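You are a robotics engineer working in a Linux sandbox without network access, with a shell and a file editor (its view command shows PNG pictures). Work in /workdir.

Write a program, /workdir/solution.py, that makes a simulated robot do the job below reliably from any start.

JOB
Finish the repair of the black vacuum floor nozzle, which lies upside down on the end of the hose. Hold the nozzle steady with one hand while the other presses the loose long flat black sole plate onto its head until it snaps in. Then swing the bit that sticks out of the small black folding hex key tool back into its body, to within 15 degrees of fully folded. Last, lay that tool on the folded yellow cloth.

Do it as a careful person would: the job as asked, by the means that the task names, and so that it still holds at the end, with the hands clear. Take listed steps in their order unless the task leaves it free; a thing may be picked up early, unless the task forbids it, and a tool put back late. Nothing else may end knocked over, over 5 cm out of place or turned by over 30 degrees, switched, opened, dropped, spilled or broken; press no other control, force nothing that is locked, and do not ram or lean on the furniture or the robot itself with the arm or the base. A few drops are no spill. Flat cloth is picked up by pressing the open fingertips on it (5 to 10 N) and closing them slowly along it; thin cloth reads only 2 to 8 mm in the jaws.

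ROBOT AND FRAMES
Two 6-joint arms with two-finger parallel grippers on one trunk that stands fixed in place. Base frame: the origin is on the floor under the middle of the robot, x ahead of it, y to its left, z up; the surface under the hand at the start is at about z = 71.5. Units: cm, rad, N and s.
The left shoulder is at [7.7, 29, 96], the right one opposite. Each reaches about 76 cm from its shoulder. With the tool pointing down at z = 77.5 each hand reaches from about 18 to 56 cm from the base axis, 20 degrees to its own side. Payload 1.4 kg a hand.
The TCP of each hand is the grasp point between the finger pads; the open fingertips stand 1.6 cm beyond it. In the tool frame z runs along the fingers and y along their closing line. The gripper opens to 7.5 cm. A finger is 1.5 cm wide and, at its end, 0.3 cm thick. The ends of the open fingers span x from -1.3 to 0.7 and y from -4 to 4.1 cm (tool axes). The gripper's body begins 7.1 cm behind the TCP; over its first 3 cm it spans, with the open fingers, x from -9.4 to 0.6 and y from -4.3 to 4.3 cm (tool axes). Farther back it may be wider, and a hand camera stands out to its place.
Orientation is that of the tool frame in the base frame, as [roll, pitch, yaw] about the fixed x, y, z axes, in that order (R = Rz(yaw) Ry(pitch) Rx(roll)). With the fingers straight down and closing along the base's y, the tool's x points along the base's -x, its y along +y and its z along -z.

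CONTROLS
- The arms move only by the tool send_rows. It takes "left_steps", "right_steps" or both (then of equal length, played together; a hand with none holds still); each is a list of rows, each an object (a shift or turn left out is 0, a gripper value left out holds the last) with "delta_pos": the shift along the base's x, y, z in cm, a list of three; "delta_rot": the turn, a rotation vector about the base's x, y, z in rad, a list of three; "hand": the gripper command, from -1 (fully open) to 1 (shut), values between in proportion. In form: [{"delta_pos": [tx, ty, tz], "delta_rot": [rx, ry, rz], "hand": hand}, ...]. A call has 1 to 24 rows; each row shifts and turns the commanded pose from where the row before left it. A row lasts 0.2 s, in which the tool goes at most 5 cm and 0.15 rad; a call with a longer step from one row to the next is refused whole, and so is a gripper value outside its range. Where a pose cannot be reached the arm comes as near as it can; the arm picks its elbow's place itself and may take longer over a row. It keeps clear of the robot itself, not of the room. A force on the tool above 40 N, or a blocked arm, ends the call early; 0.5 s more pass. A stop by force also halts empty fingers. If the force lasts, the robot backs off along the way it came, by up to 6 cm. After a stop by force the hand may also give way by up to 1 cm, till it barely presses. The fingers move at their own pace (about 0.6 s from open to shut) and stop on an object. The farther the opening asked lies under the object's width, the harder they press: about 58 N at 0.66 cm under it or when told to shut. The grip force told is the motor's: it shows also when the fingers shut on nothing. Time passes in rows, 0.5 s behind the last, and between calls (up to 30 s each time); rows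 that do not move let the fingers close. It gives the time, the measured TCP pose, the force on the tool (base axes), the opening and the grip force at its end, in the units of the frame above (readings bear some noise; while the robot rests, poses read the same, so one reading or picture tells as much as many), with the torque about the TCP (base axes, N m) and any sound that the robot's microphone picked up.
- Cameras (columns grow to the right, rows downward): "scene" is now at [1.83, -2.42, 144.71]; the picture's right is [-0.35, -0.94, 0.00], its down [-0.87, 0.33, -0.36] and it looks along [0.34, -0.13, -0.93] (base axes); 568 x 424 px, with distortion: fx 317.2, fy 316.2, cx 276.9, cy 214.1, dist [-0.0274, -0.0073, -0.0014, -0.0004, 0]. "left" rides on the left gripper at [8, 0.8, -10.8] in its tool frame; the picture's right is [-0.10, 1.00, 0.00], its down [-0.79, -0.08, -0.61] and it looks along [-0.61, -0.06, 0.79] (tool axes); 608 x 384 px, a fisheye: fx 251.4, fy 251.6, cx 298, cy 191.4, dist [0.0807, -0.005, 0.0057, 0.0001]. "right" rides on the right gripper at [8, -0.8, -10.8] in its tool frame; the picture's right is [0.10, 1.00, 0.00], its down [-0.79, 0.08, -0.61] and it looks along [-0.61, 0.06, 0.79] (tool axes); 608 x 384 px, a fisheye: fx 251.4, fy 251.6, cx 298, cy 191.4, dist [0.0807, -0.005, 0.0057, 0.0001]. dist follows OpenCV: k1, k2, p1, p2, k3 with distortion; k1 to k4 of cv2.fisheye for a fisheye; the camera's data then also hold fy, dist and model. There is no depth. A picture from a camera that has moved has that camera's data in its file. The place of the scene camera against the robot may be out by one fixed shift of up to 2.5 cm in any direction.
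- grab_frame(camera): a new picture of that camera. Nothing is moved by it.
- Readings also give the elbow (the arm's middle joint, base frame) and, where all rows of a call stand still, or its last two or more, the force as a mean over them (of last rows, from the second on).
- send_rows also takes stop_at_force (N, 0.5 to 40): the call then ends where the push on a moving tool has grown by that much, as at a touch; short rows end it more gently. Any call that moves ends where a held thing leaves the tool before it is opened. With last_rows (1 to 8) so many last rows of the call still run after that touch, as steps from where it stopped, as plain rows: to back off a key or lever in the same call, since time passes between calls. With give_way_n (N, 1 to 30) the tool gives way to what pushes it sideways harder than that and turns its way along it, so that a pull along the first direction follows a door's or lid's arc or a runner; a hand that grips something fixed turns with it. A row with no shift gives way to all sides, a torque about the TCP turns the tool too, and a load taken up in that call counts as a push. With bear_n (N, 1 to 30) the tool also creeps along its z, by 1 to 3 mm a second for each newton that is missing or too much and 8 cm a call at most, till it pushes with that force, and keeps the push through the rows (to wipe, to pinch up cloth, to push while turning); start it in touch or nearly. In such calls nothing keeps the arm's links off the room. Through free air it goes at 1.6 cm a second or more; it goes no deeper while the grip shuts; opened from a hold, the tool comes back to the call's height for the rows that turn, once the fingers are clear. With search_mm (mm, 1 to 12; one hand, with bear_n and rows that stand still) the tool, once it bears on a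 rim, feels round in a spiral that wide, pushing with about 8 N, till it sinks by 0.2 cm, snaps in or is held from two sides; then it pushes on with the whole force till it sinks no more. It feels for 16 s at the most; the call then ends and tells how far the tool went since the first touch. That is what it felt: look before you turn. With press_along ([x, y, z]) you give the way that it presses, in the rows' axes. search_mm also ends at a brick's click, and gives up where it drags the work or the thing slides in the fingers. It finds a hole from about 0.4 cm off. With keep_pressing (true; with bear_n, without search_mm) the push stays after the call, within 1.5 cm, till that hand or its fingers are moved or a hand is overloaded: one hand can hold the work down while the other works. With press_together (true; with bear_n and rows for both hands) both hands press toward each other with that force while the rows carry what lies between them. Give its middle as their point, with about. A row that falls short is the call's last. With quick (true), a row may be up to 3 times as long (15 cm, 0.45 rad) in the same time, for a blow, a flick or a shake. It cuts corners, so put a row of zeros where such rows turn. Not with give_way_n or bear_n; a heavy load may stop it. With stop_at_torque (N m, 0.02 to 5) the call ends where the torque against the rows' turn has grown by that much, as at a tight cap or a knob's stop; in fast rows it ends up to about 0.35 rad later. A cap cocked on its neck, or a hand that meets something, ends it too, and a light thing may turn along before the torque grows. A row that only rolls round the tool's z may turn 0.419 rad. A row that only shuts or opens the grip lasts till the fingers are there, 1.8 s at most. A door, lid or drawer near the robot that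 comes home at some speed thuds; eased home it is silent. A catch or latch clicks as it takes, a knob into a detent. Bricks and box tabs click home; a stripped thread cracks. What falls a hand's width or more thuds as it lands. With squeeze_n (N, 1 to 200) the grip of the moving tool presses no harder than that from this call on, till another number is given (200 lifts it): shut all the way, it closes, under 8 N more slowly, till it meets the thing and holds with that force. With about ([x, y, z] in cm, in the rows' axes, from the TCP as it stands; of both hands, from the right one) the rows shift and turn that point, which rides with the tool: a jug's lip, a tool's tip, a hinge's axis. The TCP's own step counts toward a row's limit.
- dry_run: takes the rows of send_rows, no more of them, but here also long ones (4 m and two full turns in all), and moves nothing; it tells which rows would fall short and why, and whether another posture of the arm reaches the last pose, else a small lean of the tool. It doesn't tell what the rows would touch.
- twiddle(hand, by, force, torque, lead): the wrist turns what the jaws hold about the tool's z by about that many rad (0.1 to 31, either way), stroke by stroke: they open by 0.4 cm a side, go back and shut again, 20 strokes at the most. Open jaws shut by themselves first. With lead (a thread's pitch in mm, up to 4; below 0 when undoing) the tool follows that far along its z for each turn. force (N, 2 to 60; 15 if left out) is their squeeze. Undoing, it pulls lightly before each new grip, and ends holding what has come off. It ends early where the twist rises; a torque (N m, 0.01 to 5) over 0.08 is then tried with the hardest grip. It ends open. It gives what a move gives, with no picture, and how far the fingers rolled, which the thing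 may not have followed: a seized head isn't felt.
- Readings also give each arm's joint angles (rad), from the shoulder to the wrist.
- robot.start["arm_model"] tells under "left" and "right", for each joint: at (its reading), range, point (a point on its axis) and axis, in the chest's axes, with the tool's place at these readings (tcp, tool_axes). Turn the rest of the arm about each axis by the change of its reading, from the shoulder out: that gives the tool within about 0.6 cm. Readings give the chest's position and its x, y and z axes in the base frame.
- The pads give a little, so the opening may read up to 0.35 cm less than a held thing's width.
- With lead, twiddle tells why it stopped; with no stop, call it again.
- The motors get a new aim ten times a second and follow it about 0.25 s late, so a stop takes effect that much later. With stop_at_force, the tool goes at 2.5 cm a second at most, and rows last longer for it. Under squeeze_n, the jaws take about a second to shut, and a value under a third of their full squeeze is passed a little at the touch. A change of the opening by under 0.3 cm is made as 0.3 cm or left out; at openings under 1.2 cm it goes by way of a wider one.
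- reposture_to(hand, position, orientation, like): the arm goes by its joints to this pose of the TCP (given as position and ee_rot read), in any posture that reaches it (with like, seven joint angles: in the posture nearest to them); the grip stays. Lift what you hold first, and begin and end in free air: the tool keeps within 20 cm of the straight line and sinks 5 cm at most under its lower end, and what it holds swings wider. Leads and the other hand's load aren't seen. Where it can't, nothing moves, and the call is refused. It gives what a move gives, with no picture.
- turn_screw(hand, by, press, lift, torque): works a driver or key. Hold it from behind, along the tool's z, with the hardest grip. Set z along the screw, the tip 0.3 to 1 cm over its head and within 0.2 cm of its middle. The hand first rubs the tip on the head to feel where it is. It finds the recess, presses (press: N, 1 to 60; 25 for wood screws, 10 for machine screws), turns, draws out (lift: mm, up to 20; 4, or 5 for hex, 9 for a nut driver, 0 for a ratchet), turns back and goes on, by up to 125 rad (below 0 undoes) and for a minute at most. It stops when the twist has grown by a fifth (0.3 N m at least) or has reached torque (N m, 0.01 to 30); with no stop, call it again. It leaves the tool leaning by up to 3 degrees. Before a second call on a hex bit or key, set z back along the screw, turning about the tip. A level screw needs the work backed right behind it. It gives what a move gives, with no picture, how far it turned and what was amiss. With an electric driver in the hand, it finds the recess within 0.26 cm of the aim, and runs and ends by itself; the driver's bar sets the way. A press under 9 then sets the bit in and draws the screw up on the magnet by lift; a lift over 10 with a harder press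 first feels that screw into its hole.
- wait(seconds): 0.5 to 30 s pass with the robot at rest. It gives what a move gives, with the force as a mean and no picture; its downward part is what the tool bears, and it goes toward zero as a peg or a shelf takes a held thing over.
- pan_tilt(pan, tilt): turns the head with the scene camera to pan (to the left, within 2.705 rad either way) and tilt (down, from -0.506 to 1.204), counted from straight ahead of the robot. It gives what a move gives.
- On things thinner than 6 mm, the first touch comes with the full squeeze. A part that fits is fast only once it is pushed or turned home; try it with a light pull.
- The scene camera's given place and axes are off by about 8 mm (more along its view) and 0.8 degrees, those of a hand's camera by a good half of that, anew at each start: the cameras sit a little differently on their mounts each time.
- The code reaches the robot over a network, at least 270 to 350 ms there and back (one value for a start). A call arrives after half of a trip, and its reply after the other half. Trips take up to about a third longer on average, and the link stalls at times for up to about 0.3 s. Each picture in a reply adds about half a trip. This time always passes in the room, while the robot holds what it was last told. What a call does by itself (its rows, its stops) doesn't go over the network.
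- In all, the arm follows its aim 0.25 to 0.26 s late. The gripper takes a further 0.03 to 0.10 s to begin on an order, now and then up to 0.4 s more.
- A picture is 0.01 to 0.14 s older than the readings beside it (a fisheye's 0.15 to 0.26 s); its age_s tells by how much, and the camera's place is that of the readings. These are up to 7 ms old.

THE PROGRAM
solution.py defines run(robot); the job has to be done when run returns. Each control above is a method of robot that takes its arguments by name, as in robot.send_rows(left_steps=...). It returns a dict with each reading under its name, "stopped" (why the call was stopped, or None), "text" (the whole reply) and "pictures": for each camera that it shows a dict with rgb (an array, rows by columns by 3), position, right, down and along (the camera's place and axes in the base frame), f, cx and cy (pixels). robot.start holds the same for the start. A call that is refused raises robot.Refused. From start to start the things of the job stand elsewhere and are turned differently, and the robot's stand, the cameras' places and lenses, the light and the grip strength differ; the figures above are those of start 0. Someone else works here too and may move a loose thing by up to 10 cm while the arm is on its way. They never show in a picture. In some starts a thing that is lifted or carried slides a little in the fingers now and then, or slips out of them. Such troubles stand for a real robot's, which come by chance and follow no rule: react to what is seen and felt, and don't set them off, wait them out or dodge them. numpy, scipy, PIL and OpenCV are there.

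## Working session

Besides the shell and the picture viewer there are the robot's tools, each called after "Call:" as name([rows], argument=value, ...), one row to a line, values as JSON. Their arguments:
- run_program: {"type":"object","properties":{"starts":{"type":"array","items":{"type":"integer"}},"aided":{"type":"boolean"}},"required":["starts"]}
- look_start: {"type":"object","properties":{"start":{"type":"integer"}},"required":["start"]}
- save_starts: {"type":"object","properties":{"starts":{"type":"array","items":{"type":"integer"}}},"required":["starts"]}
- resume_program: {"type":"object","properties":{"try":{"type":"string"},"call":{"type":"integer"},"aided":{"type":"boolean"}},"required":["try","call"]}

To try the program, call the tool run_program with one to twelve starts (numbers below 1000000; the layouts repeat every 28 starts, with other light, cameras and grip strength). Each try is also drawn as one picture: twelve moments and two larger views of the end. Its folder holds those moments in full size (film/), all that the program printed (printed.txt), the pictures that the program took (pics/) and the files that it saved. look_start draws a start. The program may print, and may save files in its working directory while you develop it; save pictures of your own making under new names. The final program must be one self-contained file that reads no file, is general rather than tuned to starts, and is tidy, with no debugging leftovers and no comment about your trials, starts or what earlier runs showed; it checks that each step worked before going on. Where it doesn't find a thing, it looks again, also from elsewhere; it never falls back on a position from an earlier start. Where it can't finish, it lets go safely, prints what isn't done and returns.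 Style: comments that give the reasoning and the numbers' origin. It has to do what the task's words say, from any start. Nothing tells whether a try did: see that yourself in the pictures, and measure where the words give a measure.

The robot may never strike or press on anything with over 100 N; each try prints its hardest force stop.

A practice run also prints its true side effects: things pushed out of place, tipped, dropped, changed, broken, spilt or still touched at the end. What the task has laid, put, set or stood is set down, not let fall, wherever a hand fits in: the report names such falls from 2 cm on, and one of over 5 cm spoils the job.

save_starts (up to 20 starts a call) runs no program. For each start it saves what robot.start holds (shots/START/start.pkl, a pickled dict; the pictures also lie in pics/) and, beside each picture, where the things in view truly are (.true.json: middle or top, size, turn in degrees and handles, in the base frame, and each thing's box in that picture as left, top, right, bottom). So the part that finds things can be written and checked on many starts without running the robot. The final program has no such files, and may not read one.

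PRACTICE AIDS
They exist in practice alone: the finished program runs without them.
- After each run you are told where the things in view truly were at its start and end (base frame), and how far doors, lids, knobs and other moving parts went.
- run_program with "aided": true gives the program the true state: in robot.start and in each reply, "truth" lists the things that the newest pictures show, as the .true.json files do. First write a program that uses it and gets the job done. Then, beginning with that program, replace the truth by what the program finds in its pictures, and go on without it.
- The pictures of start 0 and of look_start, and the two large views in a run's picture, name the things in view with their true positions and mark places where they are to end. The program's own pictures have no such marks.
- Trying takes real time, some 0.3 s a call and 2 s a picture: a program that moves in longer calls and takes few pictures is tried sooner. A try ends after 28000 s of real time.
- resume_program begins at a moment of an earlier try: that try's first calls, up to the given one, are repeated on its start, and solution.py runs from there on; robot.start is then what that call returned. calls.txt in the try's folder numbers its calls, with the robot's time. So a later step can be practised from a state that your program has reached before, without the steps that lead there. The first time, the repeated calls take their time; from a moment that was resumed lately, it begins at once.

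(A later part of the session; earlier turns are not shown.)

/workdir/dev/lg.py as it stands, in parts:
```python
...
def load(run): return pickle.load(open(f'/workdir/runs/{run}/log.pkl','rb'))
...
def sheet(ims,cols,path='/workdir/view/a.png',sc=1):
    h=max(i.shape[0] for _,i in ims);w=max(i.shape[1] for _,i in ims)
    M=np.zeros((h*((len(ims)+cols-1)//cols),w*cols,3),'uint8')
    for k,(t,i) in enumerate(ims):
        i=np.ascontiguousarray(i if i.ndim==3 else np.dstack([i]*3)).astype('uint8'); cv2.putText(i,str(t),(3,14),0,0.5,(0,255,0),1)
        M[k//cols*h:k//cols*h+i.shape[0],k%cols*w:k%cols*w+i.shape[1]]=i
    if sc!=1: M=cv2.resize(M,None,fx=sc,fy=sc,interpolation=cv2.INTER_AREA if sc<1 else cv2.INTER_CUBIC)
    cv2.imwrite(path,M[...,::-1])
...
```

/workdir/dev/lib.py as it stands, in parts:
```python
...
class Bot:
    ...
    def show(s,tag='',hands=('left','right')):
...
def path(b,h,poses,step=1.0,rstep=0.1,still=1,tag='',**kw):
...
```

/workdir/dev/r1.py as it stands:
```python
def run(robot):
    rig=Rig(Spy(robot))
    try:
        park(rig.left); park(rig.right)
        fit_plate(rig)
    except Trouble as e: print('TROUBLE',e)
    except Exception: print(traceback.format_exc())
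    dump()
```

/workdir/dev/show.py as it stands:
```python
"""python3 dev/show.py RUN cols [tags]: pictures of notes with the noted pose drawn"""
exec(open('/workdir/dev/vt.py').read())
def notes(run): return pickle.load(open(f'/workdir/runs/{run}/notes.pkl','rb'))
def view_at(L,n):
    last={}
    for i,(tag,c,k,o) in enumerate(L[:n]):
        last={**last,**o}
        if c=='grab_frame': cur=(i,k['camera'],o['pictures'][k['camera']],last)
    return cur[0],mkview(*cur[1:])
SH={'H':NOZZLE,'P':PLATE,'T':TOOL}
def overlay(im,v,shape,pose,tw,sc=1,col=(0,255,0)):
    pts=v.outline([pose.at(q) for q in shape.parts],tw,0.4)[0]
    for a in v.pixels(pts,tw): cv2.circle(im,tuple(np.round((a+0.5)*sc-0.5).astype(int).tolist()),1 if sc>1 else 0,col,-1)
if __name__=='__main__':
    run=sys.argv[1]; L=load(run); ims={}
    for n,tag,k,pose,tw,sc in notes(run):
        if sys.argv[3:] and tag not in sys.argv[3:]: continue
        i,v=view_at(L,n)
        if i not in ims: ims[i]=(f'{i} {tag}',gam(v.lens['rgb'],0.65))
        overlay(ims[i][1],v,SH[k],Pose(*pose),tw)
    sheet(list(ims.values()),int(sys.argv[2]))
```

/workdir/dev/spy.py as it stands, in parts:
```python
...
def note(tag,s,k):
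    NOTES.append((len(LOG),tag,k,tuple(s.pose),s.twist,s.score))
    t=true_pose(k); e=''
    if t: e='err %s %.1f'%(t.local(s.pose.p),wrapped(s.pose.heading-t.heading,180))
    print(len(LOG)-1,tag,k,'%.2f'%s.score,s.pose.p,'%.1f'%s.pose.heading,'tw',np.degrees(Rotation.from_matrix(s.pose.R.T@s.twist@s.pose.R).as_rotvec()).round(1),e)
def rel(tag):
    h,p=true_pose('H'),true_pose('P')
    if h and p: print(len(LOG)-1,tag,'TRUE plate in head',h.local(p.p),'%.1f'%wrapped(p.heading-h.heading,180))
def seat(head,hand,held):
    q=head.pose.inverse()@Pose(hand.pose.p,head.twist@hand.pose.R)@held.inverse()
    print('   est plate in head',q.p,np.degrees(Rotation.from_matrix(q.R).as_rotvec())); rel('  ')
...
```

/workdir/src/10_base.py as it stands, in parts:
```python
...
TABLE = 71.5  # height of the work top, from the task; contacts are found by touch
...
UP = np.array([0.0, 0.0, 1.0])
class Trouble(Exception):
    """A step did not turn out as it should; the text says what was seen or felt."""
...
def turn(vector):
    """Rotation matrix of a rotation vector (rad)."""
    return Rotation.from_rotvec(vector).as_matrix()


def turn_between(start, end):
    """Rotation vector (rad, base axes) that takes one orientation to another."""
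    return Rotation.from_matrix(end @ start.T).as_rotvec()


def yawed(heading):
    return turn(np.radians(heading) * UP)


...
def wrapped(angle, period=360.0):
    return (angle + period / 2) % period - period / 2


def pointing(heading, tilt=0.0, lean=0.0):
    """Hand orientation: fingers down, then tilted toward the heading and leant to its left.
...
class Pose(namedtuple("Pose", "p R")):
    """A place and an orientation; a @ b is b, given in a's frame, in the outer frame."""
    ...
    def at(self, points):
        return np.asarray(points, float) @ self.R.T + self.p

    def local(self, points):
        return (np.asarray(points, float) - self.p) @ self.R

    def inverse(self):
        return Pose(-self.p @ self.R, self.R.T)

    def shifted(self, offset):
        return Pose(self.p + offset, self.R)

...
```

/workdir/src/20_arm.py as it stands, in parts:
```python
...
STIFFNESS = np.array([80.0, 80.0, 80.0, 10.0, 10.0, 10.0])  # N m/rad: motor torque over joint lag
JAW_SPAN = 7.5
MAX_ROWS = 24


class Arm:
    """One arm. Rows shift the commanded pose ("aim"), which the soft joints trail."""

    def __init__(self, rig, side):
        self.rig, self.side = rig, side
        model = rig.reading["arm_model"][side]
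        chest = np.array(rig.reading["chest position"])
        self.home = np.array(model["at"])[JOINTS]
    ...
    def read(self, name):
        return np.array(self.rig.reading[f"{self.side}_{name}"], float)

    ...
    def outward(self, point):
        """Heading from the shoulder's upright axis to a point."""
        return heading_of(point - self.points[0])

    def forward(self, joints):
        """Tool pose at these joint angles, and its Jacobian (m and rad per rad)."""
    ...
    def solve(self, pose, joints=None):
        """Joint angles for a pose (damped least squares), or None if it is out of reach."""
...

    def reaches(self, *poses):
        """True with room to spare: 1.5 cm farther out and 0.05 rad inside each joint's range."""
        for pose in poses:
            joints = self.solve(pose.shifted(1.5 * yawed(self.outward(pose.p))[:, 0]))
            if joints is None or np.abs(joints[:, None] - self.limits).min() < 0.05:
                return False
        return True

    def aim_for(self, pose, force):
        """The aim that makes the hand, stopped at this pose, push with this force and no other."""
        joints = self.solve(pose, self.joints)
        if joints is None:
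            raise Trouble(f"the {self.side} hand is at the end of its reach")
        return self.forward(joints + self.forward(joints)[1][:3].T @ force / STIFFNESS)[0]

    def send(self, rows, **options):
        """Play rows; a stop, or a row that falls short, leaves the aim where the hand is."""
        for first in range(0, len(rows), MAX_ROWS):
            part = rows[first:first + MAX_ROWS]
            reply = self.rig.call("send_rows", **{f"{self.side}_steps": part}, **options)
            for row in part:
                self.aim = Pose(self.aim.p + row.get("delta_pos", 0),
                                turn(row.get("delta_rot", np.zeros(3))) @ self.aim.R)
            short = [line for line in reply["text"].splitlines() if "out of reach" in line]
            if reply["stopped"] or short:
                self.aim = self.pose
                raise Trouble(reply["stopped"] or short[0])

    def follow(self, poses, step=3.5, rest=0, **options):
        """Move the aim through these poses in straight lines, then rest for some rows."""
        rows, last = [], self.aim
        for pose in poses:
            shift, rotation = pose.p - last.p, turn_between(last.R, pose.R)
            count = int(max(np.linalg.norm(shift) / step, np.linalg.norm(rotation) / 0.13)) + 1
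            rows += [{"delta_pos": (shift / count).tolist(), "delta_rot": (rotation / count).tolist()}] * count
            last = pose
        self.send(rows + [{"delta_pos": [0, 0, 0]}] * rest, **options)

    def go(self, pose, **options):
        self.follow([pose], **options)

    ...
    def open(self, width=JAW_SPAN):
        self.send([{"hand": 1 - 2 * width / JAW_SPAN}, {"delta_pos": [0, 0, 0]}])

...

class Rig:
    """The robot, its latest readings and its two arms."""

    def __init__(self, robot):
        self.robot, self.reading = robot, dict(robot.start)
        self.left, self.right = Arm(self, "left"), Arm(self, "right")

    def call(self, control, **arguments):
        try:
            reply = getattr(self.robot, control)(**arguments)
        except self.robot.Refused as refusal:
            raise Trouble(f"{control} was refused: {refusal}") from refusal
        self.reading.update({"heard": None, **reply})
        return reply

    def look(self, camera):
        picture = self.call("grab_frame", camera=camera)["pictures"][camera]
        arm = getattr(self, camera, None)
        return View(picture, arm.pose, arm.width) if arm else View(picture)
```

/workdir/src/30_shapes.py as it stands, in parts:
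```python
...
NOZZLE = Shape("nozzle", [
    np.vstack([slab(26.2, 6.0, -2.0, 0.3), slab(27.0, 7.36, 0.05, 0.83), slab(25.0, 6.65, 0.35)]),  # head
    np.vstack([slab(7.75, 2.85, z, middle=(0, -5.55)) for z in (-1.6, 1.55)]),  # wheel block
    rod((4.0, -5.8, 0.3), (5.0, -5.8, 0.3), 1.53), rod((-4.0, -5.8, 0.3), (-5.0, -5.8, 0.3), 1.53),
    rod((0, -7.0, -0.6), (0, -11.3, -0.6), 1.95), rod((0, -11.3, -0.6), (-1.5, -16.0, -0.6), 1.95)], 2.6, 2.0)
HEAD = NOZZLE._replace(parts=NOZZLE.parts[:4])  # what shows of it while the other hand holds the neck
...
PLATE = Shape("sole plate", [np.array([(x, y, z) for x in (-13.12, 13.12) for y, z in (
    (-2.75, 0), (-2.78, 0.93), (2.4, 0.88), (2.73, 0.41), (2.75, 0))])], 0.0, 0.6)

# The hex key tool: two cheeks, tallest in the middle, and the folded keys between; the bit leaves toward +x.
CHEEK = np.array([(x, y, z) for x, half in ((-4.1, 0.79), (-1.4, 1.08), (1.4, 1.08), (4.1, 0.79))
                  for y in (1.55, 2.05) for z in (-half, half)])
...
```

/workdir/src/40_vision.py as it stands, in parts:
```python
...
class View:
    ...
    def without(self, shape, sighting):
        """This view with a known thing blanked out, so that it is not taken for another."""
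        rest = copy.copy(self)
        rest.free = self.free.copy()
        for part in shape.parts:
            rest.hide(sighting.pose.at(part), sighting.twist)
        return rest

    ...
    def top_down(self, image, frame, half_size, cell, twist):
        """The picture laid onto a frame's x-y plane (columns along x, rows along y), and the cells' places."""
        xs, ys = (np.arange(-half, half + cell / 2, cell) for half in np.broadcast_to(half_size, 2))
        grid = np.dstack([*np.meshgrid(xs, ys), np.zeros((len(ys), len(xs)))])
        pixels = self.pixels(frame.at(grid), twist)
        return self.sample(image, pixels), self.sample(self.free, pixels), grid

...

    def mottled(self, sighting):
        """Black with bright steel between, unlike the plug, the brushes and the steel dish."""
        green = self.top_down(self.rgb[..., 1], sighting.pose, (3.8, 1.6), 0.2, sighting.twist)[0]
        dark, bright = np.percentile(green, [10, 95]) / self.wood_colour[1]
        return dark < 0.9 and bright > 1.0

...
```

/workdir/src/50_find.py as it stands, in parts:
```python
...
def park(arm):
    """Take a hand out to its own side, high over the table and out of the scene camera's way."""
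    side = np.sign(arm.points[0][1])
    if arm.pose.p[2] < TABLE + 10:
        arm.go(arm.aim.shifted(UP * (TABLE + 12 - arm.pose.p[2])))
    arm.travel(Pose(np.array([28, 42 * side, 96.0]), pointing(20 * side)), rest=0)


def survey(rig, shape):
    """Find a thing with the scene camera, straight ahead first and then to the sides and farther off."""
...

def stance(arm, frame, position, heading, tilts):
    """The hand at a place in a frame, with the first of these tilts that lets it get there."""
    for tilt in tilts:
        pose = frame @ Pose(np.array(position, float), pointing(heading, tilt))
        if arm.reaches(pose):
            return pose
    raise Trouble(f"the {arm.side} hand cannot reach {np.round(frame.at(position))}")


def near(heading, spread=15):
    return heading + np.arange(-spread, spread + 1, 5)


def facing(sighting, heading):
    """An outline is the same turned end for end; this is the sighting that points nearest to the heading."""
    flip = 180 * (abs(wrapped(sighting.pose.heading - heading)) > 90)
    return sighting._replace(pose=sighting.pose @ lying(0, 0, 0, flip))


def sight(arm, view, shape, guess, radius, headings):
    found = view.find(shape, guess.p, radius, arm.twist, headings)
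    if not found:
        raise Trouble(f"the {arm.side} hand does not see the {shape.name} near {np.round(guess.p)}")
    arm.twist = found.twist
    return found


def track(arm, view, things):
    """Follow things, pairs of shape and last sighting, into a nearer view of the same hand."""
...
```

View /workdir/view/a.png

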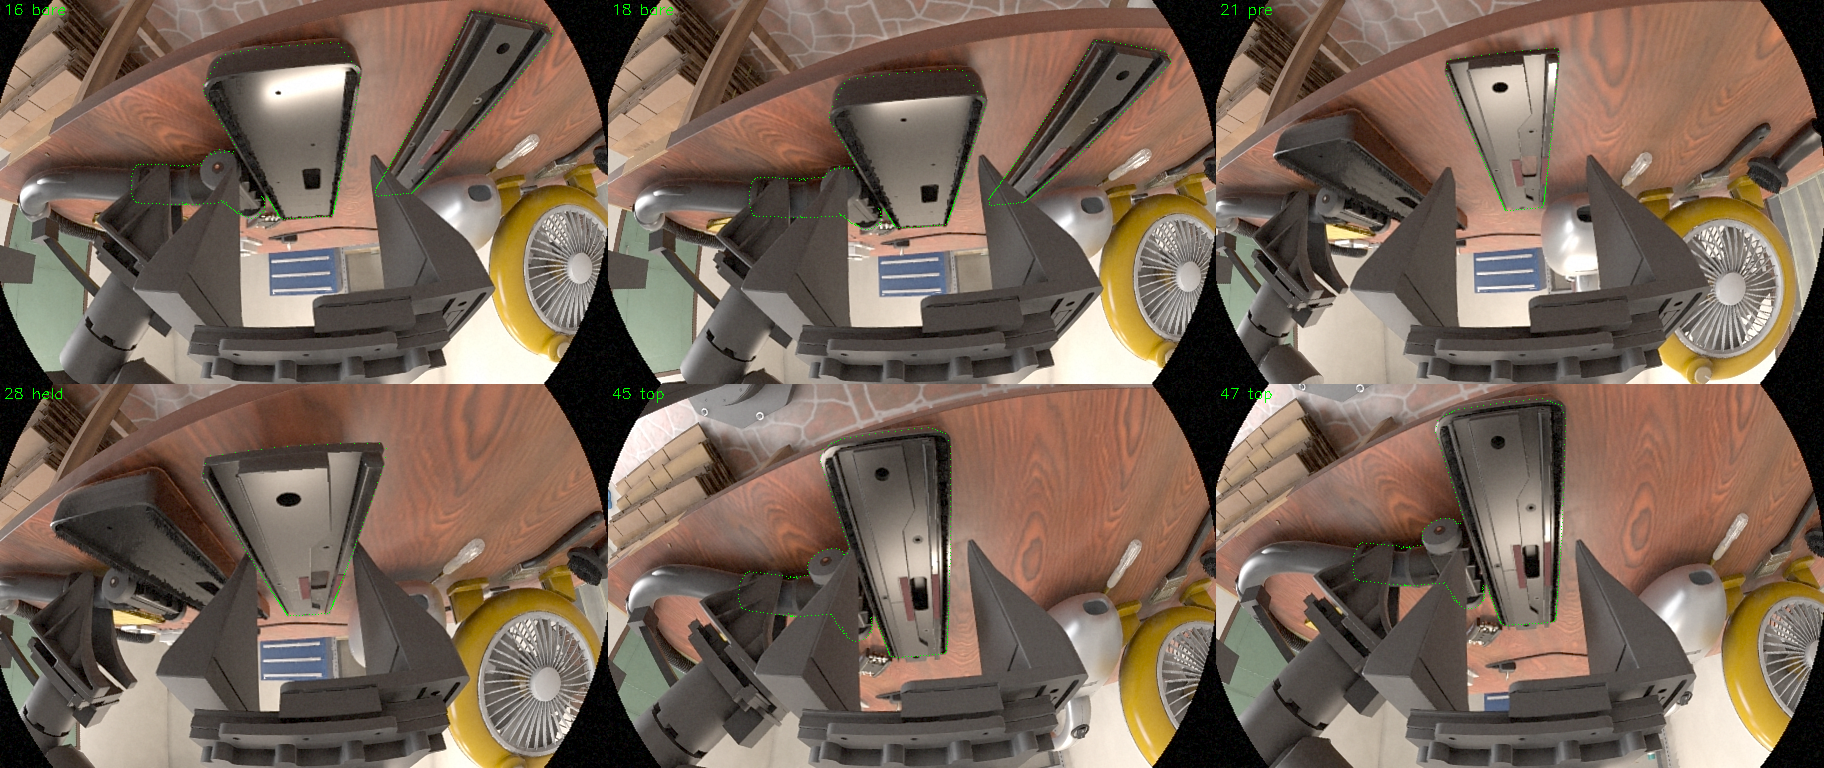

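```bash
cd /workdir
cat > /tmp/t6.py <<'E'
exec(open('/workdir/dev/show.py').read().split("if __name__")[0])
ims=[]
for run in ['025_start2','025_start21','024_start2']:
    L=load(run)
    for n,tag,k,pose,tw,sc in notes(run):
        pose=Pose(*pose)
        if (tag,k) in (('over','P'),('pre','P'),('top','H')):
            i,v=view_at(L,n)
            m,f,g=v.top_down(v.lens['rgb'].astype(np.float32),pose.shifted(UP*(0.9 if k=='P' else 0.9)),(15,4.2),0.04,tw)
            im=gam(m,0.6)[::-1].copy()
            for u in range(-14,15,2): cv2.line(im,(int((u+15)/0.04),100),(int((u+15)/0.04),110),(0,255,0))
            ims.append((f'{run} {tag}',im))
sheet(ims,2)
E
python3 /tmp/t6.py
```

```text
(no output)
```

View /workdir/view/a.png

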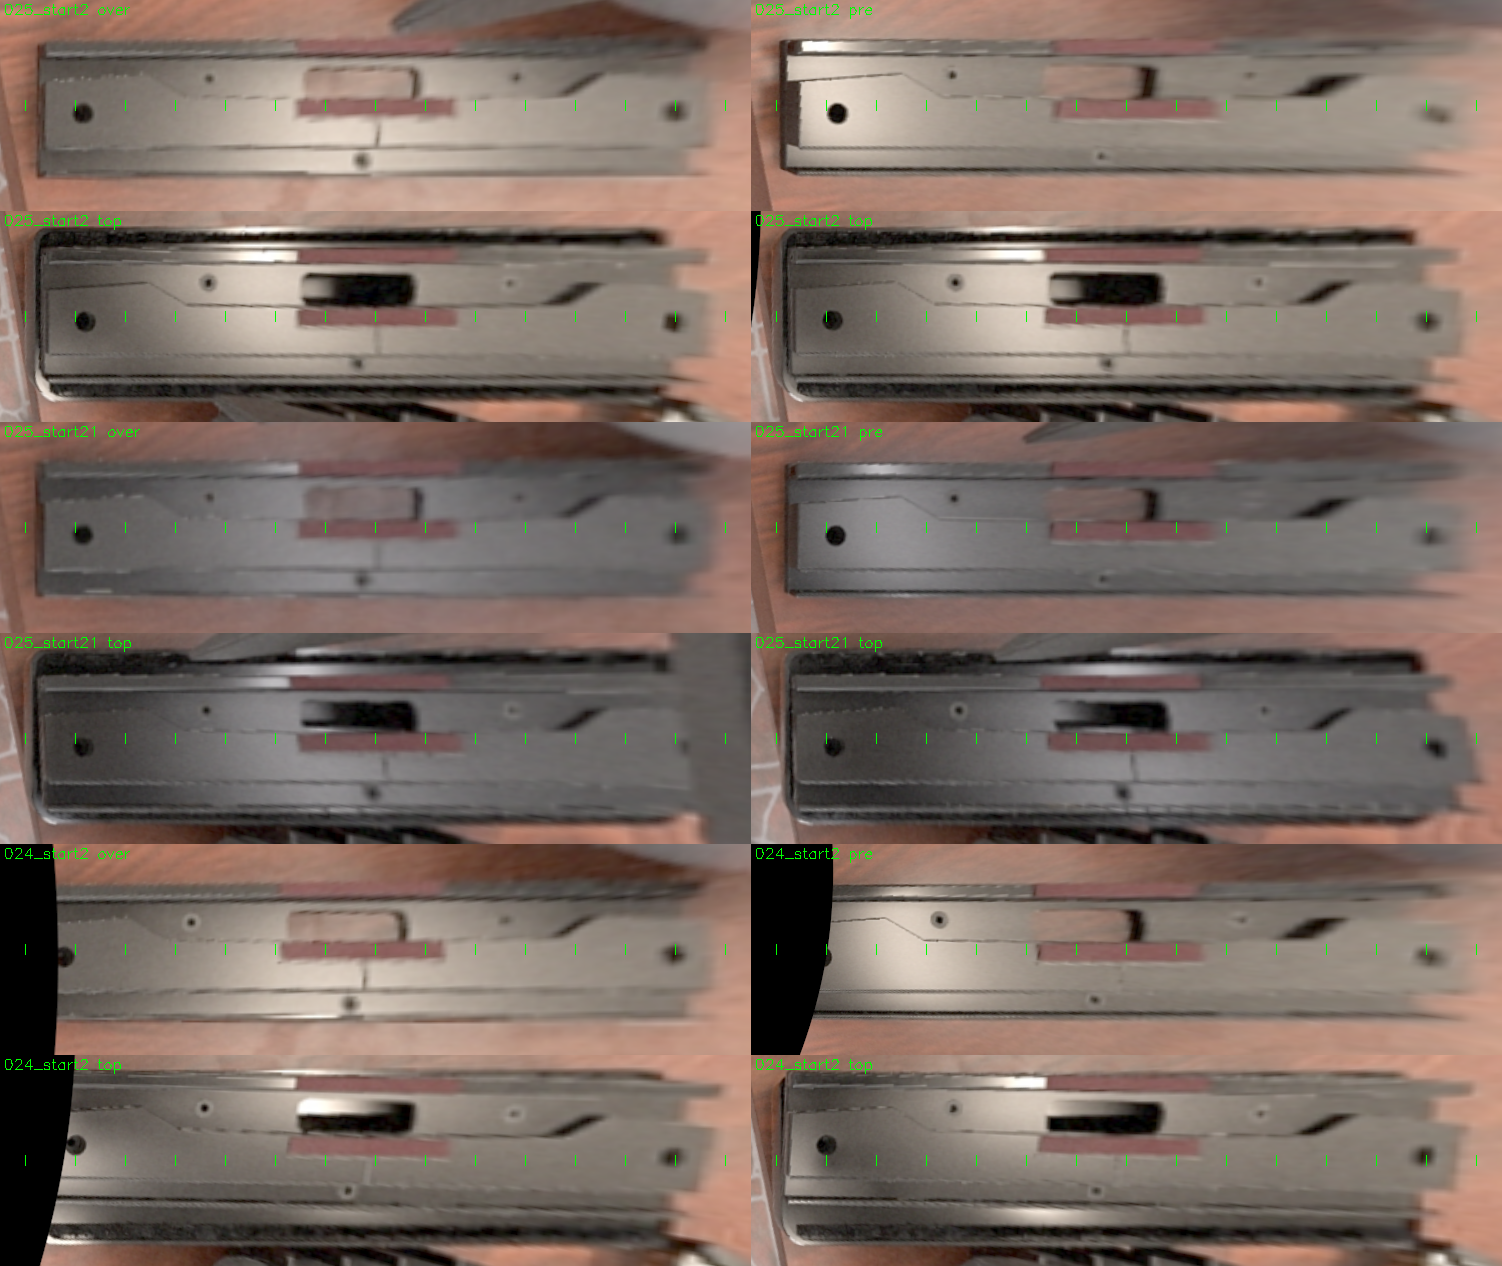

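```bash
cd /workdir; python3 - <<'E'
p='/workdir/src/20_arm.py'; s=open(p).read()
a=s.index("    def reaches"); b=s.index("class Rig")
s=s[:a]+'''    def reaches(self, *poses):
        """True with room to spare (1.5 cm farther out, 0.05 rad inside each joint's range) and clear of the robot."""
        way = [self.aim]
        for pose in poses:
            joints = self.solve(pose.shifted(1.5 * yawed(self.outward(pose.p))[:, 0]))
            if joints is None or np.abs(joints[:, None] - self.limits).min() < 0.05 or self.solve(pose) is None:
                return False
            way += self.route(way[-1], pose, MAX_ROWS // len(poses))
        rows = [row_between(*pair) for pair in zip(way, way[1:])]
        text = self.rig.call("dry_run", **{f"{self.side}_steps": rows})["text"]
        dry(text)
        return "short by" not in text

    def route(self, start, end, count=None):
        """Poses from start to end, even in the joints so that each is in reach, and never below both."""
        first, last = self.solve(start, self.joints), self.solve(end)
        if last is None:
            raise Trouble(f"the {self.side} hand cannot reach {np.round(end.p)}")
        first = self.joints if first is None else first
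        count = count or int(np.abs(last - first).max() / 0.1) + 1
        way = [self.forward(first + (last - first) * k / count)[0] for k in range(1, count)]
        return [via.shifted(UP * max(0, min(start.p[2], end.p[2]) - via.p[2])) for via in way] + [end]

    def send(self, rows, **options):
        """Play rows; a stop, or a row that falls short, leaves the aim where the hand is."""
        for first in range(0, len(rows), MAX_ROWS):
            part = rows[first:first + MAX_ROWS]
            reply = self.rig.call("send_rows", **{f"{self.side}_steps": part}, **options)
            for row in part:
                self.aim = Pose(self.aim.p + row.get("delta_pos", 0),
                                turn(row.get("delta_rot", np.zeros(3))) @ self.aim.R)
            short = [line for line in reply["text"].splitlines() if "out of reach" in line]
            if reply["stopped"] or short:
                self.aim = self.pose
                raise Trouble(reply["stopped"] or short[0])

    def follow(self, poses, step=3.5, rest=1):
        """Move the aim through these poses in straight lines, then rest for some rows."""
        rows = []
        for start, end in zip([self.aim] + poses, poses):
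            count = int(max(np.linalg.norm(end.p - start.p) / step,
                            np.linalg.norm(turn_between(start.R, end.R)) / 0.13)) + 1
            rows += [row_between(start, end, count)] * count
        self.send(rows + [REST] * rest)

    def go(self, pose, **options):
        self.follow([pose], **options)

    def travel(self, pose, rest=2):
        """A long move through free air. The rest lets the fisheye's picture, 0.26 s old at most, catch up."""
        self.follow(self.route(self.aim, pose), rest=rest)

    def settle(self, pose, within=0.15):
        """Go to a nearby pose, nudging the aim till the reading, which sag and friction hold off it, is there."""
        for _ in range(7):
            shift, rotation = pose.p - self.pose.p, turn_between(self.pose.R, pose.R)
            if np.linalg.norm(shift) < within and np.linalg.norm(rotation) < within / 15:
                return
            lead = self.aim.p + shift - pose.p
            lead *= min(1, MAX_LEAD / (np.linalg.norm(lead) + 1e-9))
            self.go(Pose(pose.p + lead, turn(rotation) @ self.aim.R), step=2)
        if np.linalg.norm(pose.p - self.pose.p) > within + 0.5:
            raise Trouble(f"the {self.side} hand is held {np.linalg.norm(pose.p - self.pose.p):.1f} cm off its goal")

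    def rise(self, height):
        """Lift straight up by at least this much."""
        top = self.pose.p[2] + height
        for _ in range(3):
            if self.pose.p[2] < top - 0.15:
                self.go(self.aim.shifted(UP * (top + 0.2 - self.pose.p[2])), step=2)

    def pressing(self, force, aim):
        """The aim that adds a straight downward push to a given one. Aiming lower alone would push outward too."""
        joints = self.solve(aim, self.joints)
        if joints is not None:
            return self.forward(joints - force * self.forward(joints)[1][2] / STIFFNESS)[0]
        raise Trouble(f"the {self.side} hand is at the end of its reach")

    def open(self, width=JAW_SPAN):
        self.send([{"hand": 1 - 2 * width / JAW_SPAN}, REST])

    def shut(self, squeeze):
        self.send([{"hand": 1}] + [REST] * 5, squeeze_n=squeeze)
        return self.width


'''+s[b:]
s=s.replace('''MAX_ROWS = 24
''','''MAX_ROWS = 24
MAX_LEAD = 2.0  # more than the joints' sag and friction need; at 6 N/cm it keeps a blocked hand gentle
REST = {"delta_pos": [0, 0, 0]}


def row_between(start, end, count=1):
    """The row that, played count times, leads from one pose to the other."""
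    return {"delta_pos": ((end.p - start.p) / count).tolist(),
            "delta_rot": (turn_between(start.R, end.R) / count).tolist()}
''')
open(p,'w').write(s)

p='/workdir/src/40_vision.py'; s=open(p).read()
s=s.replace('''    def mottled(''','''    def plate_marks(self, head):
        """Where the plate lies on the head, or None: its shift along it, and across it at the near end and middle.

        Black on black shows no outline, so this goes by the plate's two red strips and its near screw hole.
        """
        cell = 0.05
        face, _, grid = self.top_down(self.rgb, head.pose.shifted(0.9 * UP), (16, 5), cell, head.twist)
        red, green = face[..., 0], face[..., 1]

        def match(image, half_size, pattern, allowed):
            half = np.round(np.array(half_size) / cell).astype(int)
            x, y = np.meshgrid(*(cell * np.arange(-n, n + 1) for n in half))
            scores = cv2.matchTemplate(image, np.float32(pattern(x, y)), cv2.TM_CCOEFF_NORMED)
            places = grid[half[1]:-half[1], half[0]:-half[0], :2]
            best = np.unravel_index((scores * allowed(places)).argmax(), scores.shape)
            return places[best], scores[best]

        strips, strip_score = match((red - green) / (red + green + 20), (4.5, 2.0),
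                                    lambda x, y: (abs(x) < 3.1) & (abs(abs(y) - 1.24) < 0.31), lambda at: 1)
        hole, hole_score = match(np.log(green + 5), (0.6, 0.6), lambda x, y: np.hypot(x, y) > 0.39,
                                 lambda at: (abs(at - strips - (HOLE - STRIPS)) < (0.8, 1.2)).all(axis=2))
        print('   marks', strips, round(strip_score, 2), hole, round(hole_score, 2))
        if min(strip_score, hole_score) > 0.45:
            return (*(hole - HOLE), strips[1] - STRIPS[1])
        return None

    def mottled(''')
open(p,'w').write(s)

p='/workdir/src/30_shapes.py'; s=open(p).read()
s=s.replace('''
# The hex key tool:''','''HOLE, STRIPS = np.array([-11.65, -0.3]), np.array([0.05, 1.1])  # marks on its top: a screw hole, the red strips' middle
COVERED_HEAD = HEAD._replace(parts=HEAD.parts + PLATE.parts)

# The hex key tool:''')
open(p,'w').write(s)

p='/workdir/src/50_find.py'; s=open(p).read()
s=s.replace('''    if arm.pose.p[2] < TABLE + 10:
        arm.go(arm.aim.shifted(UP * (TABLE + 12 - arm.pose.p[2])))
''','''    arm.rise(TABLE + 11 - arm.pose.p[2])
''')
s=s.replace('''def stance(arm, frame, position, heading, tilts):
    """The hand at a place in a frame, with the first of these tilts that lets it get there."""
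    for tilt in tilts:
        pose = frame @ Pose(np.array(position, float), pointing(heading, tilt))
        if arm.reaches(pose):
            return pose
    raise Trouble(f"the {arm.side} hand cannot reach {np.round(frame.at(position))}")
''','''def stance(arm, sighting, position, heading, tilts):
    """The hand at a place in a thing's frame, with the first of these tilts that lets it get there."""
    for tilt in tilts:
        pose = sighting.hand(position, pointing(heading, tilt))
        if arm.reaches(pose):
            return pose
    raise Trouble(f"the {arm.side} hand cannot reach {np.round(sighting.pose.at(position))}")
''')
open(p,'w').write(s)
E
cat > src/60_plate.py <<'E'
# ---------------------------------------------------------------- step 1: the sole plate

NECK = np.array([-0.9, -13.7, -0.3])  # a straight piece of the neck, far enough back to leave the other hand room
TIP = 1.6  # the fingertips end this far below the TCP, at any tilt from 0 to 35 degrees
PLATE_TOP = 0.9


def hold_nozzle(rig):
    """Grip the neck with the right hand; gives the nozzle's pose."""
    hand = rig.right
    nozzle = survey(rig, NOZZLE)
    hand.travel(stance(hand, nozzle, (0, -10, 13), 90, (15, 25, 35)))
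    nozzle = sight(hand, rig.look("right"), NOZZLE, nozzle.pose, 12, near(nozzle.pose.heading, 30))
    note('neck', nozzle, 'H')
    grip = pointing(73, 33)  # along that piece, and leaning back from the head
    hand.travel(nozzle.hand(NECK + 5.5 * UP, grip), rest=0)
    hand.settle(nozzle.hand(NECK, grip), within=0.25)
    if abs(hand.shut(30) - 3.9) > 0.4:  # the neck is 3.9 thick
        raise Trouble(f"the jaws read {hand.width:.1f} cm on the nozzle's neck")
    return nozzle.pose


def plate_grip(hand, plate, head):
    """How to take the plate: as central and upright as reach allows, but with its near end in view."""
    for along in (-6, -8, -10):
        for tilt in (12, 20, 28, 34, 38):
            grip = Pose(np.array([along, 0, TIP]), pointing(0, tilt))
            if hand.reaches(*(thing.hand(grip.p + offset, grip.R) for thing in (head, plate)
                              for offset in ((-3, 0, 3), (0, 0, 0), (0, 0, 5)))):
                return grip
    raise Trouble("the sole plate is out of reach")


def fetch_plate(rig, nozzle):
    """Grip the plate by its long edges; gives the head and the plate as the left hand saw them, and the grip."""
    hand = rig.left
    plate = facing(survey(rig, PLATE), nozzle.heading)
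    hand.travel(stance(hand, plate, (-12, -5, 14), 0, (5, 15, 25, 35, 45)))
    view = rig.look("left")
    head = sight(hand, view, HEAD, nozzle, 5, near(nozzle.heading))
    plate = facing(sight(hand, view.without(NOZZLE, head), PLATE, plate.pose, 13, range(0, 180, 5)), nozzle.heading)
    plate, head = track(hand, view, [(PLATE, plate), (HEAD, head)])
    note('over', plate, 'P'); note('over', head, 'H')
    grip = plate_grip(hand, plate, head)
    print('grip', grip.p, np.degrees(turn_between(pointing(0), grip.R)))
    # The plate will hide the head, so the head is measured now, from the posture that will place it.
    hand.travel(head.hand(grip.p + (-2.5, 0, 3), grip.R))
    head, plate = track(hand, rig.look("left"), [(HEAD, head), (PLATE, plate)])
    note('bare', head, 'H'); note('bare', plate, 'P')
    hand.follow([plate.hand(grip.p + (-2.5, 0, height), grip.R) for height in (6, 3)], rest=2)
    plate, = track(hand, rig.look("left"), [(PLATE, plate)])
    note('pre', plate, 'P')
    hand.settle(plate.hand(grip.p + 0.6 * UP, grip.R), within=0.2)
    hand.go(hand.pressing(5, hand.aim.shifted(-0.6 * UP)), step=1)  # one edge is only 0.4 high: tips on the table
    print('touch', plate.pose.local(hand.pose.p), grip.p)
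    if abs(hand.shut(50) - 5.5) > 0.3:  # the plate is 5.5 wide
        raise Trouble(f"the jaws read {hand.width:.1f} cm on the sole plate")
    return head, plate, grip


def place_plate(rig, head, plate, grip):
    """Carry the plate over and let it into the channel between the head's bristles."""
    hand = rig.left
    # First out from under whatever overhangs its far end, then up beside the head.
    sideways = -np.clip(head.pose.local(plate.pose.p)[1] - 9.5, 0, 3) * head.pose.R[:, 1]
    hand.settle(plate.hand(grip.p + 0.9 * UP, grip.R), within=0.4)
    hand.go(hand.aim.shifted(sideways), step=1.5, rest=0)
    hand.rise(3.0)
    guess = Pose(hand.pose.p, hand.twist @ hand.pose.R) @ grip.inverse()
    plate, = track(hand, rig.look("left"), [(PLATE, plate._replace(pose=guess))])
    held = plate.pose.inverse() @ Pose(hand.pose.p, plate.twist @ hand.pose.R)
    print('held', round(plate.score, 2), held.p, np.degrees(turn_between(grip.R, held.R)))
    note('held', plate, 'P')
    hand.settle(head.hand(held.p + 1.5 * UP, held.R), within=0.2)
    hand.settle(head.hand(held.p + 0.6 * UP, held.R), within=0.08)  # the fingertips are just over the bristles
    rig.look("left"); seat(head, hand, held)
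    hand.open(6.3)  # any wider would brush the wheel
    hand.rise(3)


def plate_offset(rig, head):
    """Look down on the head; gives it anew, and how far the plate on it is from home."""
    hand = rig.left
    hand.travel(stance(hand, head, (-8, 0, 5), 0, (0, 8, 16, 24, 32)))
    view = rig.look("left")
    head, = track(hand, view, [(COVERED_HEAD, head)])
    note('top', head, 'H'); rel('top')
    offset = view.plate_marks(head)
    if offset is None:
        raise Trouble("the sole plate does not show on the head")
    print('   offset', np.array(offset))
    return head, offset


def touch_plate(hand, head, along):
    """Set the shut fingertips on the plate's flat ridge; gives the aim at which they barely touch."""
    spot = np.array([along, -0.8, PLATE_TOP + TIP])
    heading = np.clip(wrapped(hand.outward(head.pose.at(spot)) - head.pose.heading), 0, 30)
    above = stance(hand, head, spot + 2.5 * UP, heading, (20, 26, 32, 38))
    hand.shut(60)
    hand.travel(above, rest=0)
    hand.settle(above.shifted(-1.9 * UP), within=0.2)
    return hand.aim.shifted(-0.6 * UP)


def press_plate(hand, head):
    touching = touch_plate(hand, head, 0)
    heard = False
    for force in (12, 24, 30, 34):
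        hand.go(hand.pressing(force, touching), step=0.7, rest=2)
        print('   press', force, head.pose.local(hand.pose.p), hand.read('force'), hand.rig.reading['heard'])
        heard = 'snap' in str(hand.rig.reading["heard"])
        if heard:
            break
    hand.follow([touching, touching.shifted(3.5 * UP)], step=1.2)
    hand.open(6.3)
    return heard


def fit_plate(rig):
    nozzle = hold_nozzle(rig)
    head, plate, grip = fetch_plate(rig, nozzle)
    place_plate(rig, head, plate, grip)
    head, offset = plate_offset(rig, head)
    press_plate(rig.left, head)
    head, offset = plate_offset(rig, head)

E
cat >> dev/spy.py <<'E'
DRY=[0,0]
def dry(t):
    k='short by' in t
    if DRY[k]<1: print('DRY',t[:300].replace('\n',' | '))
    DRY[k]+=1
E
dev/mk2.sh dev/spy.py dev/r1.py; python3 -c "import solution"
```

```text
(no output)
```

Call:
run_program(starts=[2,8], aided=true)

```text
start 2: the program ran to its end; ended at 94 s after 59 calls; force stops 0; side effects: floor nozzle is still touched; sole plate is still touched; picture: runs/026_start2/film.png
truly, at the start (base frame, cm): vacuum floor nozzle middle [48.8, -1.5, 73.5], turned 105.0 degrees; nozzle head middle [57.2, 2.9, 72.8], turned to 0.0 degrees (shut -14.0, open 14.0); folding hex key tool middle [61.7, -16.6, 72.6], turned -175.0 degrees; folded cleaning cloth middle [43.1, -27.6, 72.5], turned -135.0 degrees; vacuum hose handle middle [34.3, -13.0, 73.4], turned 105.0 degrees; steel parts dish middle [47.7, -44.2, 72.3], turned -131.0 degrees; far nozzle wheel middle [54.9, -4.0, 74.4], turned to 0.0 degrees (shut 0.0, open 360.0); near nozzle wheel middle [49.9, 3.4, 74.4], turned to 0.0 degrees (shut 0.0, open 360.0)
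truly, at the end (base frame, cm): vacuum floor nozzle middle [48.7, -1.3, 73.5], turned 106.0 degrees; nozzle head middle [57.1, 3.2, 72.8], turned to 0.1 degrees (shut -14.0, open 14.0); fold-out cross-head bit middle [61.9, -21.8, 72.5], turned to 178.0 degrees (shut 0.0, open 180.0); folding hex key tool middle [61.7, -16.6, 72.6], turned -175.0 degrees; folded cleaning cloth middle [43.1, -27.6, 72.5], turned -135.0 degrees; nozzle sole plate middle [57.3, 2.8, 74.4], turned -134.0 degrees; near nozzle wheel middle [49.8, 3.5, 74.4], turned to 0.0 degrees (shut 0.0, open 360.0); far nozzle wheel middle [54.8, -3.8, 74.4], turned to 0.0 degrees (shut 0.0, open 360.0); plastic chip middle [33.0, -4.8, 71.6], turned -165.0 degrees; vacuum hose handle middle [34.3, -13.0, 73.4], turned 105.0 degrees; six millimetre hex key middle [60.9, -14.5, 72.7], turned to 0.0 degrees (shut 0.0, open 180.0); five millimetre hex key middle [61.8, -14.5, 72.7], turned to 0.0 degrees (shut 0.0, open 180.0); hand vacuum dust cup middle [78.6, 7.3, 76.8], turned -140.0 degrees; clear-handled screwdriver middle [79.9, 13.6, 72.0], turned -144.0 degrees; hand vacuum switch middle [84.1, 0.8, 86.4], turned to -11.0 degrees (shut -11.0, open 11.0); grit crumb middle [61.3, -30.5, 71.7], turned 153.0 degrees
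truly, parts that move: nozzle head turns from -14 (shut) to 14 (open) degrees: 0 at the start, 0 to 0.1 on the way, 0.1 at the end; far nozzle wheel turns from 0 (shut) to 360 (open) degrees: 0 at the start, 0 to 0 on the way, 0 at the end; near nozzle wheel turns from 0 (shut) to 360 (open) degrees: 0 at the start, 0 to 0 on the way, 0 at the end; hand vacuum switch turns from -11 (shut) to 11 (open) degrees: -11 at the start, -11 to -11 on the way, -11 at the end; fold-out cross-head bit turns from 0 (shut) to 180 (open) degrees: 178 at the start, 178 to 178 on the way, 178 at the end; six millimetre hex key turns from 0 (shut) to 180 (open) degrees: 0 at the start, 0 to 0 on the way, 0 at the end; five millimetre hex key turns from 0 (shut) to 180 (open) degrees: 0 at the start, 0 to 0 on the way, 0 at the end; four millimetre hex key turns from 0 (shut) to 180 (open) degrees: 0 at the start, 0 to 0 on the way, 0 at the end
DRY every row is in reach
7 neck H 0.66 [56.84  4.24 73.67] -51.0 tw [0.  3.5 0.1] err [-1.31  0.46 -0.43] 5.0
16 over P 0.87 [66.8  11.95 71.89] -53.9 tw [ 0.8 -1.7  0.2] err [-0.29  0.56  0.39] 2.1
16 over H 0.79 [57.52  3.33 74.49] -53.8 tw [ 0.8 -1.7  0.2] err [0.05 0.48 0.39] 1.4
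grip [-6.   0.   1.6] [  0. -38.   0.]
19 bare H 0.73 [57.24  3.45 74.28] -53.8 tw [ 1.  -1.6  0.1] err [-0.2   0.32  0.18] 1.4
19 bare P 0.80 [66.38 12.12 71.68] -53.4 tw [ 1.  -1.6  0.1] err [-0.66  0.31  0.18] 2.6
21 pre P 0.81 [66.83 12.   71.42] -53.7 tw [ 0.9 -1.2  0.2] err [-0.31  0.61 -0.08] 2.3
touch [-6.27 -0.15  1.46] [-6.   0.   1.6]
held 0.75 [-6.25 -0.38  1.47] [ 0.43 -0.53  2.41]
32 held P 0.75 [64.48 10.1  75.69] -56.2 tw [ 1.3 -1.7  0.3] err [-0.43  0.25 -0.01] 1.8
   est plate in head [-0.06  0.02  0.47] [ 0.01  0.21 -0.06]
42    TRUE plate in head [ 0.3  -0.09  0.7 ] 0.2
48 top H 0.73 [57.09  3.59 74.67] -53.4 tw [ 0.4 -1.9  0.1] err [-0.33  0.22  0.57] 1.8
48 top TRUE plate in head [ 0.3  -0.09 -0.2 ] 0.2
   marks [0.2 1.1] 0.9 [-11.4   -0.35] 0.92
   offset [ 0.25 -0.05 -0.  ]
   press 12 [-1.17 -1.4   1.81] [-0.3 -0.4  9.5] None
   press 24 [-1.61 -1.49  1.36] [ 1.3 -0.5 20.1] None
TROUBLE stopped in row 8 (left hand): the arm was blocked; the commanded pose is now the measured one

start 8: the program ran to its end; ended at 88 s after 56 calls; force stops 0; side effects: floor nozzle is still touched; picture: runs/026_start8/film.png
truly, at the start (base frame, cm): vacuum floor nozzle middle [35.5, -1.5, 73.5], turned 150.0 degrees; nozzle head middle [38.4, 7.6, 72.8], turned to 0.0 degrees (shut -14.0, open 14.0); folding hex key tool middle [51.6, -6.8, 72.6], turned 0.0 degrees; folded cleaning cloth middle [50.0, -24.0, 72.5], turned -90.0 degrees; near nozzle wheel middle [32.9, 2.7, 74.4], turned to 0.0 degrees (shut 0.0, open 360.0); vacuum hose handle middle [33.4, -19.9, 73.4], turned 150.0 degrees; far nozzle wheel middle [41.7, 1.0, 74.4], turned to 0.0 degrees (shut 0.0, open 360.0); nozzle sole plate middle [39.0, 20.1, 72.0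], turned -90.0 degrees; six millimetre hex key middle [52.2, -8.9, 72.7], turned to 0.0 degrees (shut 0.0, open 180.0); hand vacuum dust cup middle [50.4, 25.8, 76.8], turned -95.0 degrees; hand vacuum switch middle [58.9, 25.0, 86.4], turned to -11.0 degrees (shut -11.0, open 11.0); clear-handled screwdriver middle [46.8, 31.1, 72.0], turned -99.0 degrees; fan speed knob middle [53.0, 39.4, 97.5], turned to 0.0 degrees (shut 0.0, open 100.0); silver hand vacuum middle [66.7, 24.3, 79.7], turned -95.0 degrees; fan front grille middle [54.5, 45.2, 87.0], turned -91.0 degrees; black-handled paint brush middle [46.0, 43.7, 72.1], turned -89.0 degrees
truly, at the end (base frame, cm): vacuum floor nozzle middle [35.4, -1.5, 73.5], turned 150.0 degrees; nozzle head middle [38.2, 7.6, 72.8], turned to -0.0 degrees (shut -14.0, open 14.0); fold-out cross-head bit middle [51.8, -1.5, 72.5], turned to 178.0 degrees (shut 0.0, open 180.0); folding hex key tool middle [51.6, -6.8, 72.6], turned 0.0 degrees; folded cleaning cloth middle [50.0, -24.0, 72.5], turned -90.0 degrees; near nozzle wheel middle [32.8, 2.7, 74.4], turned to 0.0 degrees (shut 0.0, open 360.0); far nozzle wheel middle [41.5, 1.1, 74.4], turned to 0.0 degrees (shut 0.0, open 360.0); nozzle sole plate middle [38.2, 7.7, 74.5], turned -90.0 degrees; plastic chip middle [26.7, -15.1, 71.6], turned -120.0 degrees; vacuum hose handle middle [33.4, -19.9, 73.4], turned 150.0 degrees; five millimetre hex key middle [51.3, -8.9, 72.7], turned to 0.0 degrees (shut 0.0, open 180.0); three millimetre hex key middle [52.5, -4.7, 72.6], turned to 0.0 degrees (shut 0.0, open 180.0); six millimetre hex key middle [52.2, -8.9, 72.7], turned to 0.0 degrees (shut 0.0, open 180.0); hand vacuum dust cup middle [50.4, 25.8, 76.8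], turned -95.0 degrees; clear-handled screwdriver middle [46.8, 31.1, 72.0], turned -99.0 degrees; grit crumb middle [64.9, -13.2, 71.7], turned -162.0 degrees
truly, parts that move: nozzle head turns from -14 (shut) to 14 (open) degrees: 0 at the start, 0 to 0 on the way, -0 at the end; near nozzle wheel turns from 0 (shut) to 360 (open) degrees: 0 at the start, 0 to 0 on the way, 0 at the end; far nozzle wheel turns from 0 (shut) to 360 (open) degrees: 0 at the start, 0 to 0 on the way, 0 at the end; six millimetre hex key turns from 0 (shut) to 180 (open) degrees: 0 at the start, 0 to 0 on the way, 0 at the end; hand vacuum switch turns from -11 (shut) to 11 (open) degrees: -11 at the start, -11 to -11 on the way, -11 at the end; fan speed knob turns from 0 (shut) to 100 (open) degrees: 0 at the start, 0 to 0 on the way, 0 at the end; fan rotor turns from 0 (shut) to 360 (open) degrees: -0 at the start, -0 to -0 on the way, -0 at the end; fold-out cross-head bit turns from 0 (shut) to 180 (open) degrees: 178 at the start, 178 to 178 on the way, 178 at the end
DRY every row is in reach
8 neck H 0.58 [37.72  8.88 74.15] -4.6 tw [-0.5  1.6 -0. ] err [-0.91  1.12  0.05] 6.4
17 over P 0.89 [38.95 19.41 71.75] -8.0 tw [2.9 0.7 0.2] err [ 0.08 -0.68  0.25] 3.0
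17 over H 0.80 [38.68  6.78 74.35] -8.1 tw [2.9 0.7 0.2] err [ 0.53 -0.73  0.25] 2.8
grip [-6.   0.   1.6] [  0. -12.   0.]
20 bare H 0.86 [37.96  6.44 74.77] -8.1 tw [ 2.6 -0.   0.2] err [-0.11 -1.2   0.67] 2.8
20 bare P 0.85 [38.18 18.63 72.17] -9.4 tw [2.6 0.  0.2] err [-0.53 -1.6   0.67] 1.6
22 pre P 0.84 [38.98 19.34 71.77] -8.2 tw [2.6 1.5 0.1] err [ 0.12 -0.75  0.27] 2.8
touch [-6.22  0.04  1.49] [-6.   0.   1.6]
held 0.77 [-6.24  0.54  1.49] [-0.09 -0.05 -1.59]
33 held P 0.77 [38.37 16.21 76.17] -6.9 tw [ 2.5  1.4 -0. ] err [ 0.03 -1.    0.27] 2.1
   est plate in head [-0.03 -0.03  0.61] [ 0.09 -0.   -0.2 ]
38    TRUE plate in head [-0.1  -0.02  0.8 ] -0.0
44 top H 0.85 [38.1   6.68 74.7 ] -7.3 tw [ 2.1 -0.7  0.2] err [ 0.07 -0.92  0.6 ] 3.1
44 top TRUE plate in head [-0.02  0.1   0.  ] -0.6
   marks [0.   1.25] 0.91 [-11.7  -0.1] 0.9
   offset [-0.05  0.2   0.15]
   press 12 [-0.58 -0.31  2.06] [ 0.2 -0.6 13.2] None
   press 24 [-0.93 -0.19  1.65] [-0.7 -1.5 23.1] snap
56 top H 0.91 [38.07  6.43 74.74] -7.5 tw [ 1.6 -0.6  0.2] err [ 0.09 -1.18  0.64] 2.9
56 top TRUE plate in head [-0.02  0.1  -0.1 ] -0.6
   marks [-0.15  1.25] 0.9 [-11.7  -0.1] 0.85
   offset [-0.05  0.2   0.15]
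```

```bash
cd /workdir; python3 - <<'E'
import sys; sys.path.insert(0,'dev')
from lg import *
L=load('026_start2')
for i,(tag,n,k,o) in enumerate(L):
    if i>52 and n=='send_rows':
        r=k['left_steps']; print(i,tag,len(r),np.sum([x.get('delta_pos',[0,0,0]) for x in r],0),np.degrees(np.sum([x.get('delta_rot',[0,0,0]) for x in r],0)),o['left_position'],o['left_ee_rot'],o['left_force'],o['left_joint angles'],o['t'])
print(L[-1][3]['text'][:900])
print([o for t,n,k,o in L if n=='dry_run'][0].keys())
E
```

```text
53 settle 2 [-0.25  0.16 -0.04] [ 0.26  0.39 -0.12] [56.32, 3.14, 77.29] [3.135, 0.416, 2.649] [-2.9, 1.8, 0.3] [0.492, 1.197, 0.0, 0.794, 0.735, 1.576, 0.0] 80.9
54 settle 2 [ 0.13 -0.02  0.48] [-0.05 -0.29 -0.09] [56.31, 3.14, 77.41] [3.135, 0.414, 2.649] [4.0, -1.3, -0.2] [0.492, 1.196, 0.0, 0.792, 0.738, 1.576, 0.0] 82.1
55 settle 2 [ 0.14 -0.02  0.36] [-0.1  -0.39 -0.09] [56.27, 3.23, 77.38] [3.133, 0.41, 2.649] [3.0, -0.7, -1.4] [0.492, 1.196, 0.0, 0.794, 0.742, 1.58, -0.002] 83.4
56 settle 2 [ 0.18 -0.11  0.39] [-0.3  -0.54 -0.14] [56.5, 3.1, 77.66] [3.131, 0.424, 2.644] [6.4, -3.4, -1.5] [0.492, 1.192, 0.0, 0.794, 0.733, 1.58, -0.005] 84.6
57 press_plate 14 [-4.36  2.31 -6.59] [ 5.41 10.32 -0.01] [55.27, 3.7, 76.48] [3.124, 0.365, 2.641] [-0.3, -0.4, 9.5] [0.496, 1.204, 0.0, 0.806, 0.766, 1.587, -0.005] 88.2
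58 press_plate 13 [-4.92  2.61 -4.91] [ 5.41 10.3   0.02] [54.94, 4.0, 76.03] [3.124, 0.351, 2.642] [1.3, -0.5, 20.1] [0.494, 1.204, 0.0, 0.822, 0.764, 1.587, -0.005] 91.8
59 press_plate 8 [-2.61  1.39 -2.03] [2.71 5.15 0.02] [55.53, 3.72, 76.61] [3.122, 0.375, 2.642] [-3.7, 1.7, 3.0] [0.494, 1.201, 0.0, 0.808, 0.756, 1.588, -0.005] 94.2
t: 94.2
left_position: [55.53, 3.72, 76.61]
left_ee_rot: [3.122, 0.375, 2.642]
left_force: [-3.7, 1.7, 3.0]
left_mean force: [0.37, 0.2, 27.27]
left_ft_torque: [-0.03, -0.04, -0.01]
left_width: 0.0
left_grasp_force: 39.5
left_joint angles: [0.494, 1.201, 0.0, 0.808, 0.756, 1.588, -0.005]
left_elbow: [29.38, 17.4, 105.51]
right_position: [45.66, -3.86, 73.39]
right_ee_rot: [-3.07, 0.595, -2.742]
right_force: [-2.3, 0.4, 0.1]
right_mean force: [-0.62, -1.04, 1.04]
right_ft_torque: [0.04, -0.09, -0.09]
right_width: 3.67
right_grasp_force: 27.7
right_joint angles: [0.634, 0.805, 0.0, 1.826, -0.058, 1.772, 0.197]
right_elbow: [22.88, -17.5, 114.3]
left joints allow a turn about the tool's z of: [0.873, -2.094]
chest position: [-0.0, -0.01, 96.0]
chest axes: [[1.0, 0.0, 0.0001], [0.0, 1.0, 0.0], [-0.0001, 0.0, 1.0]]
head pan, tilt: [-0.051, 1.0]
stops so far: 1
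stopped in row 8 (left hand): th
dict_keys(['stopped', 'text', 'every row is in reach', 'truth', 'pictures'])
```

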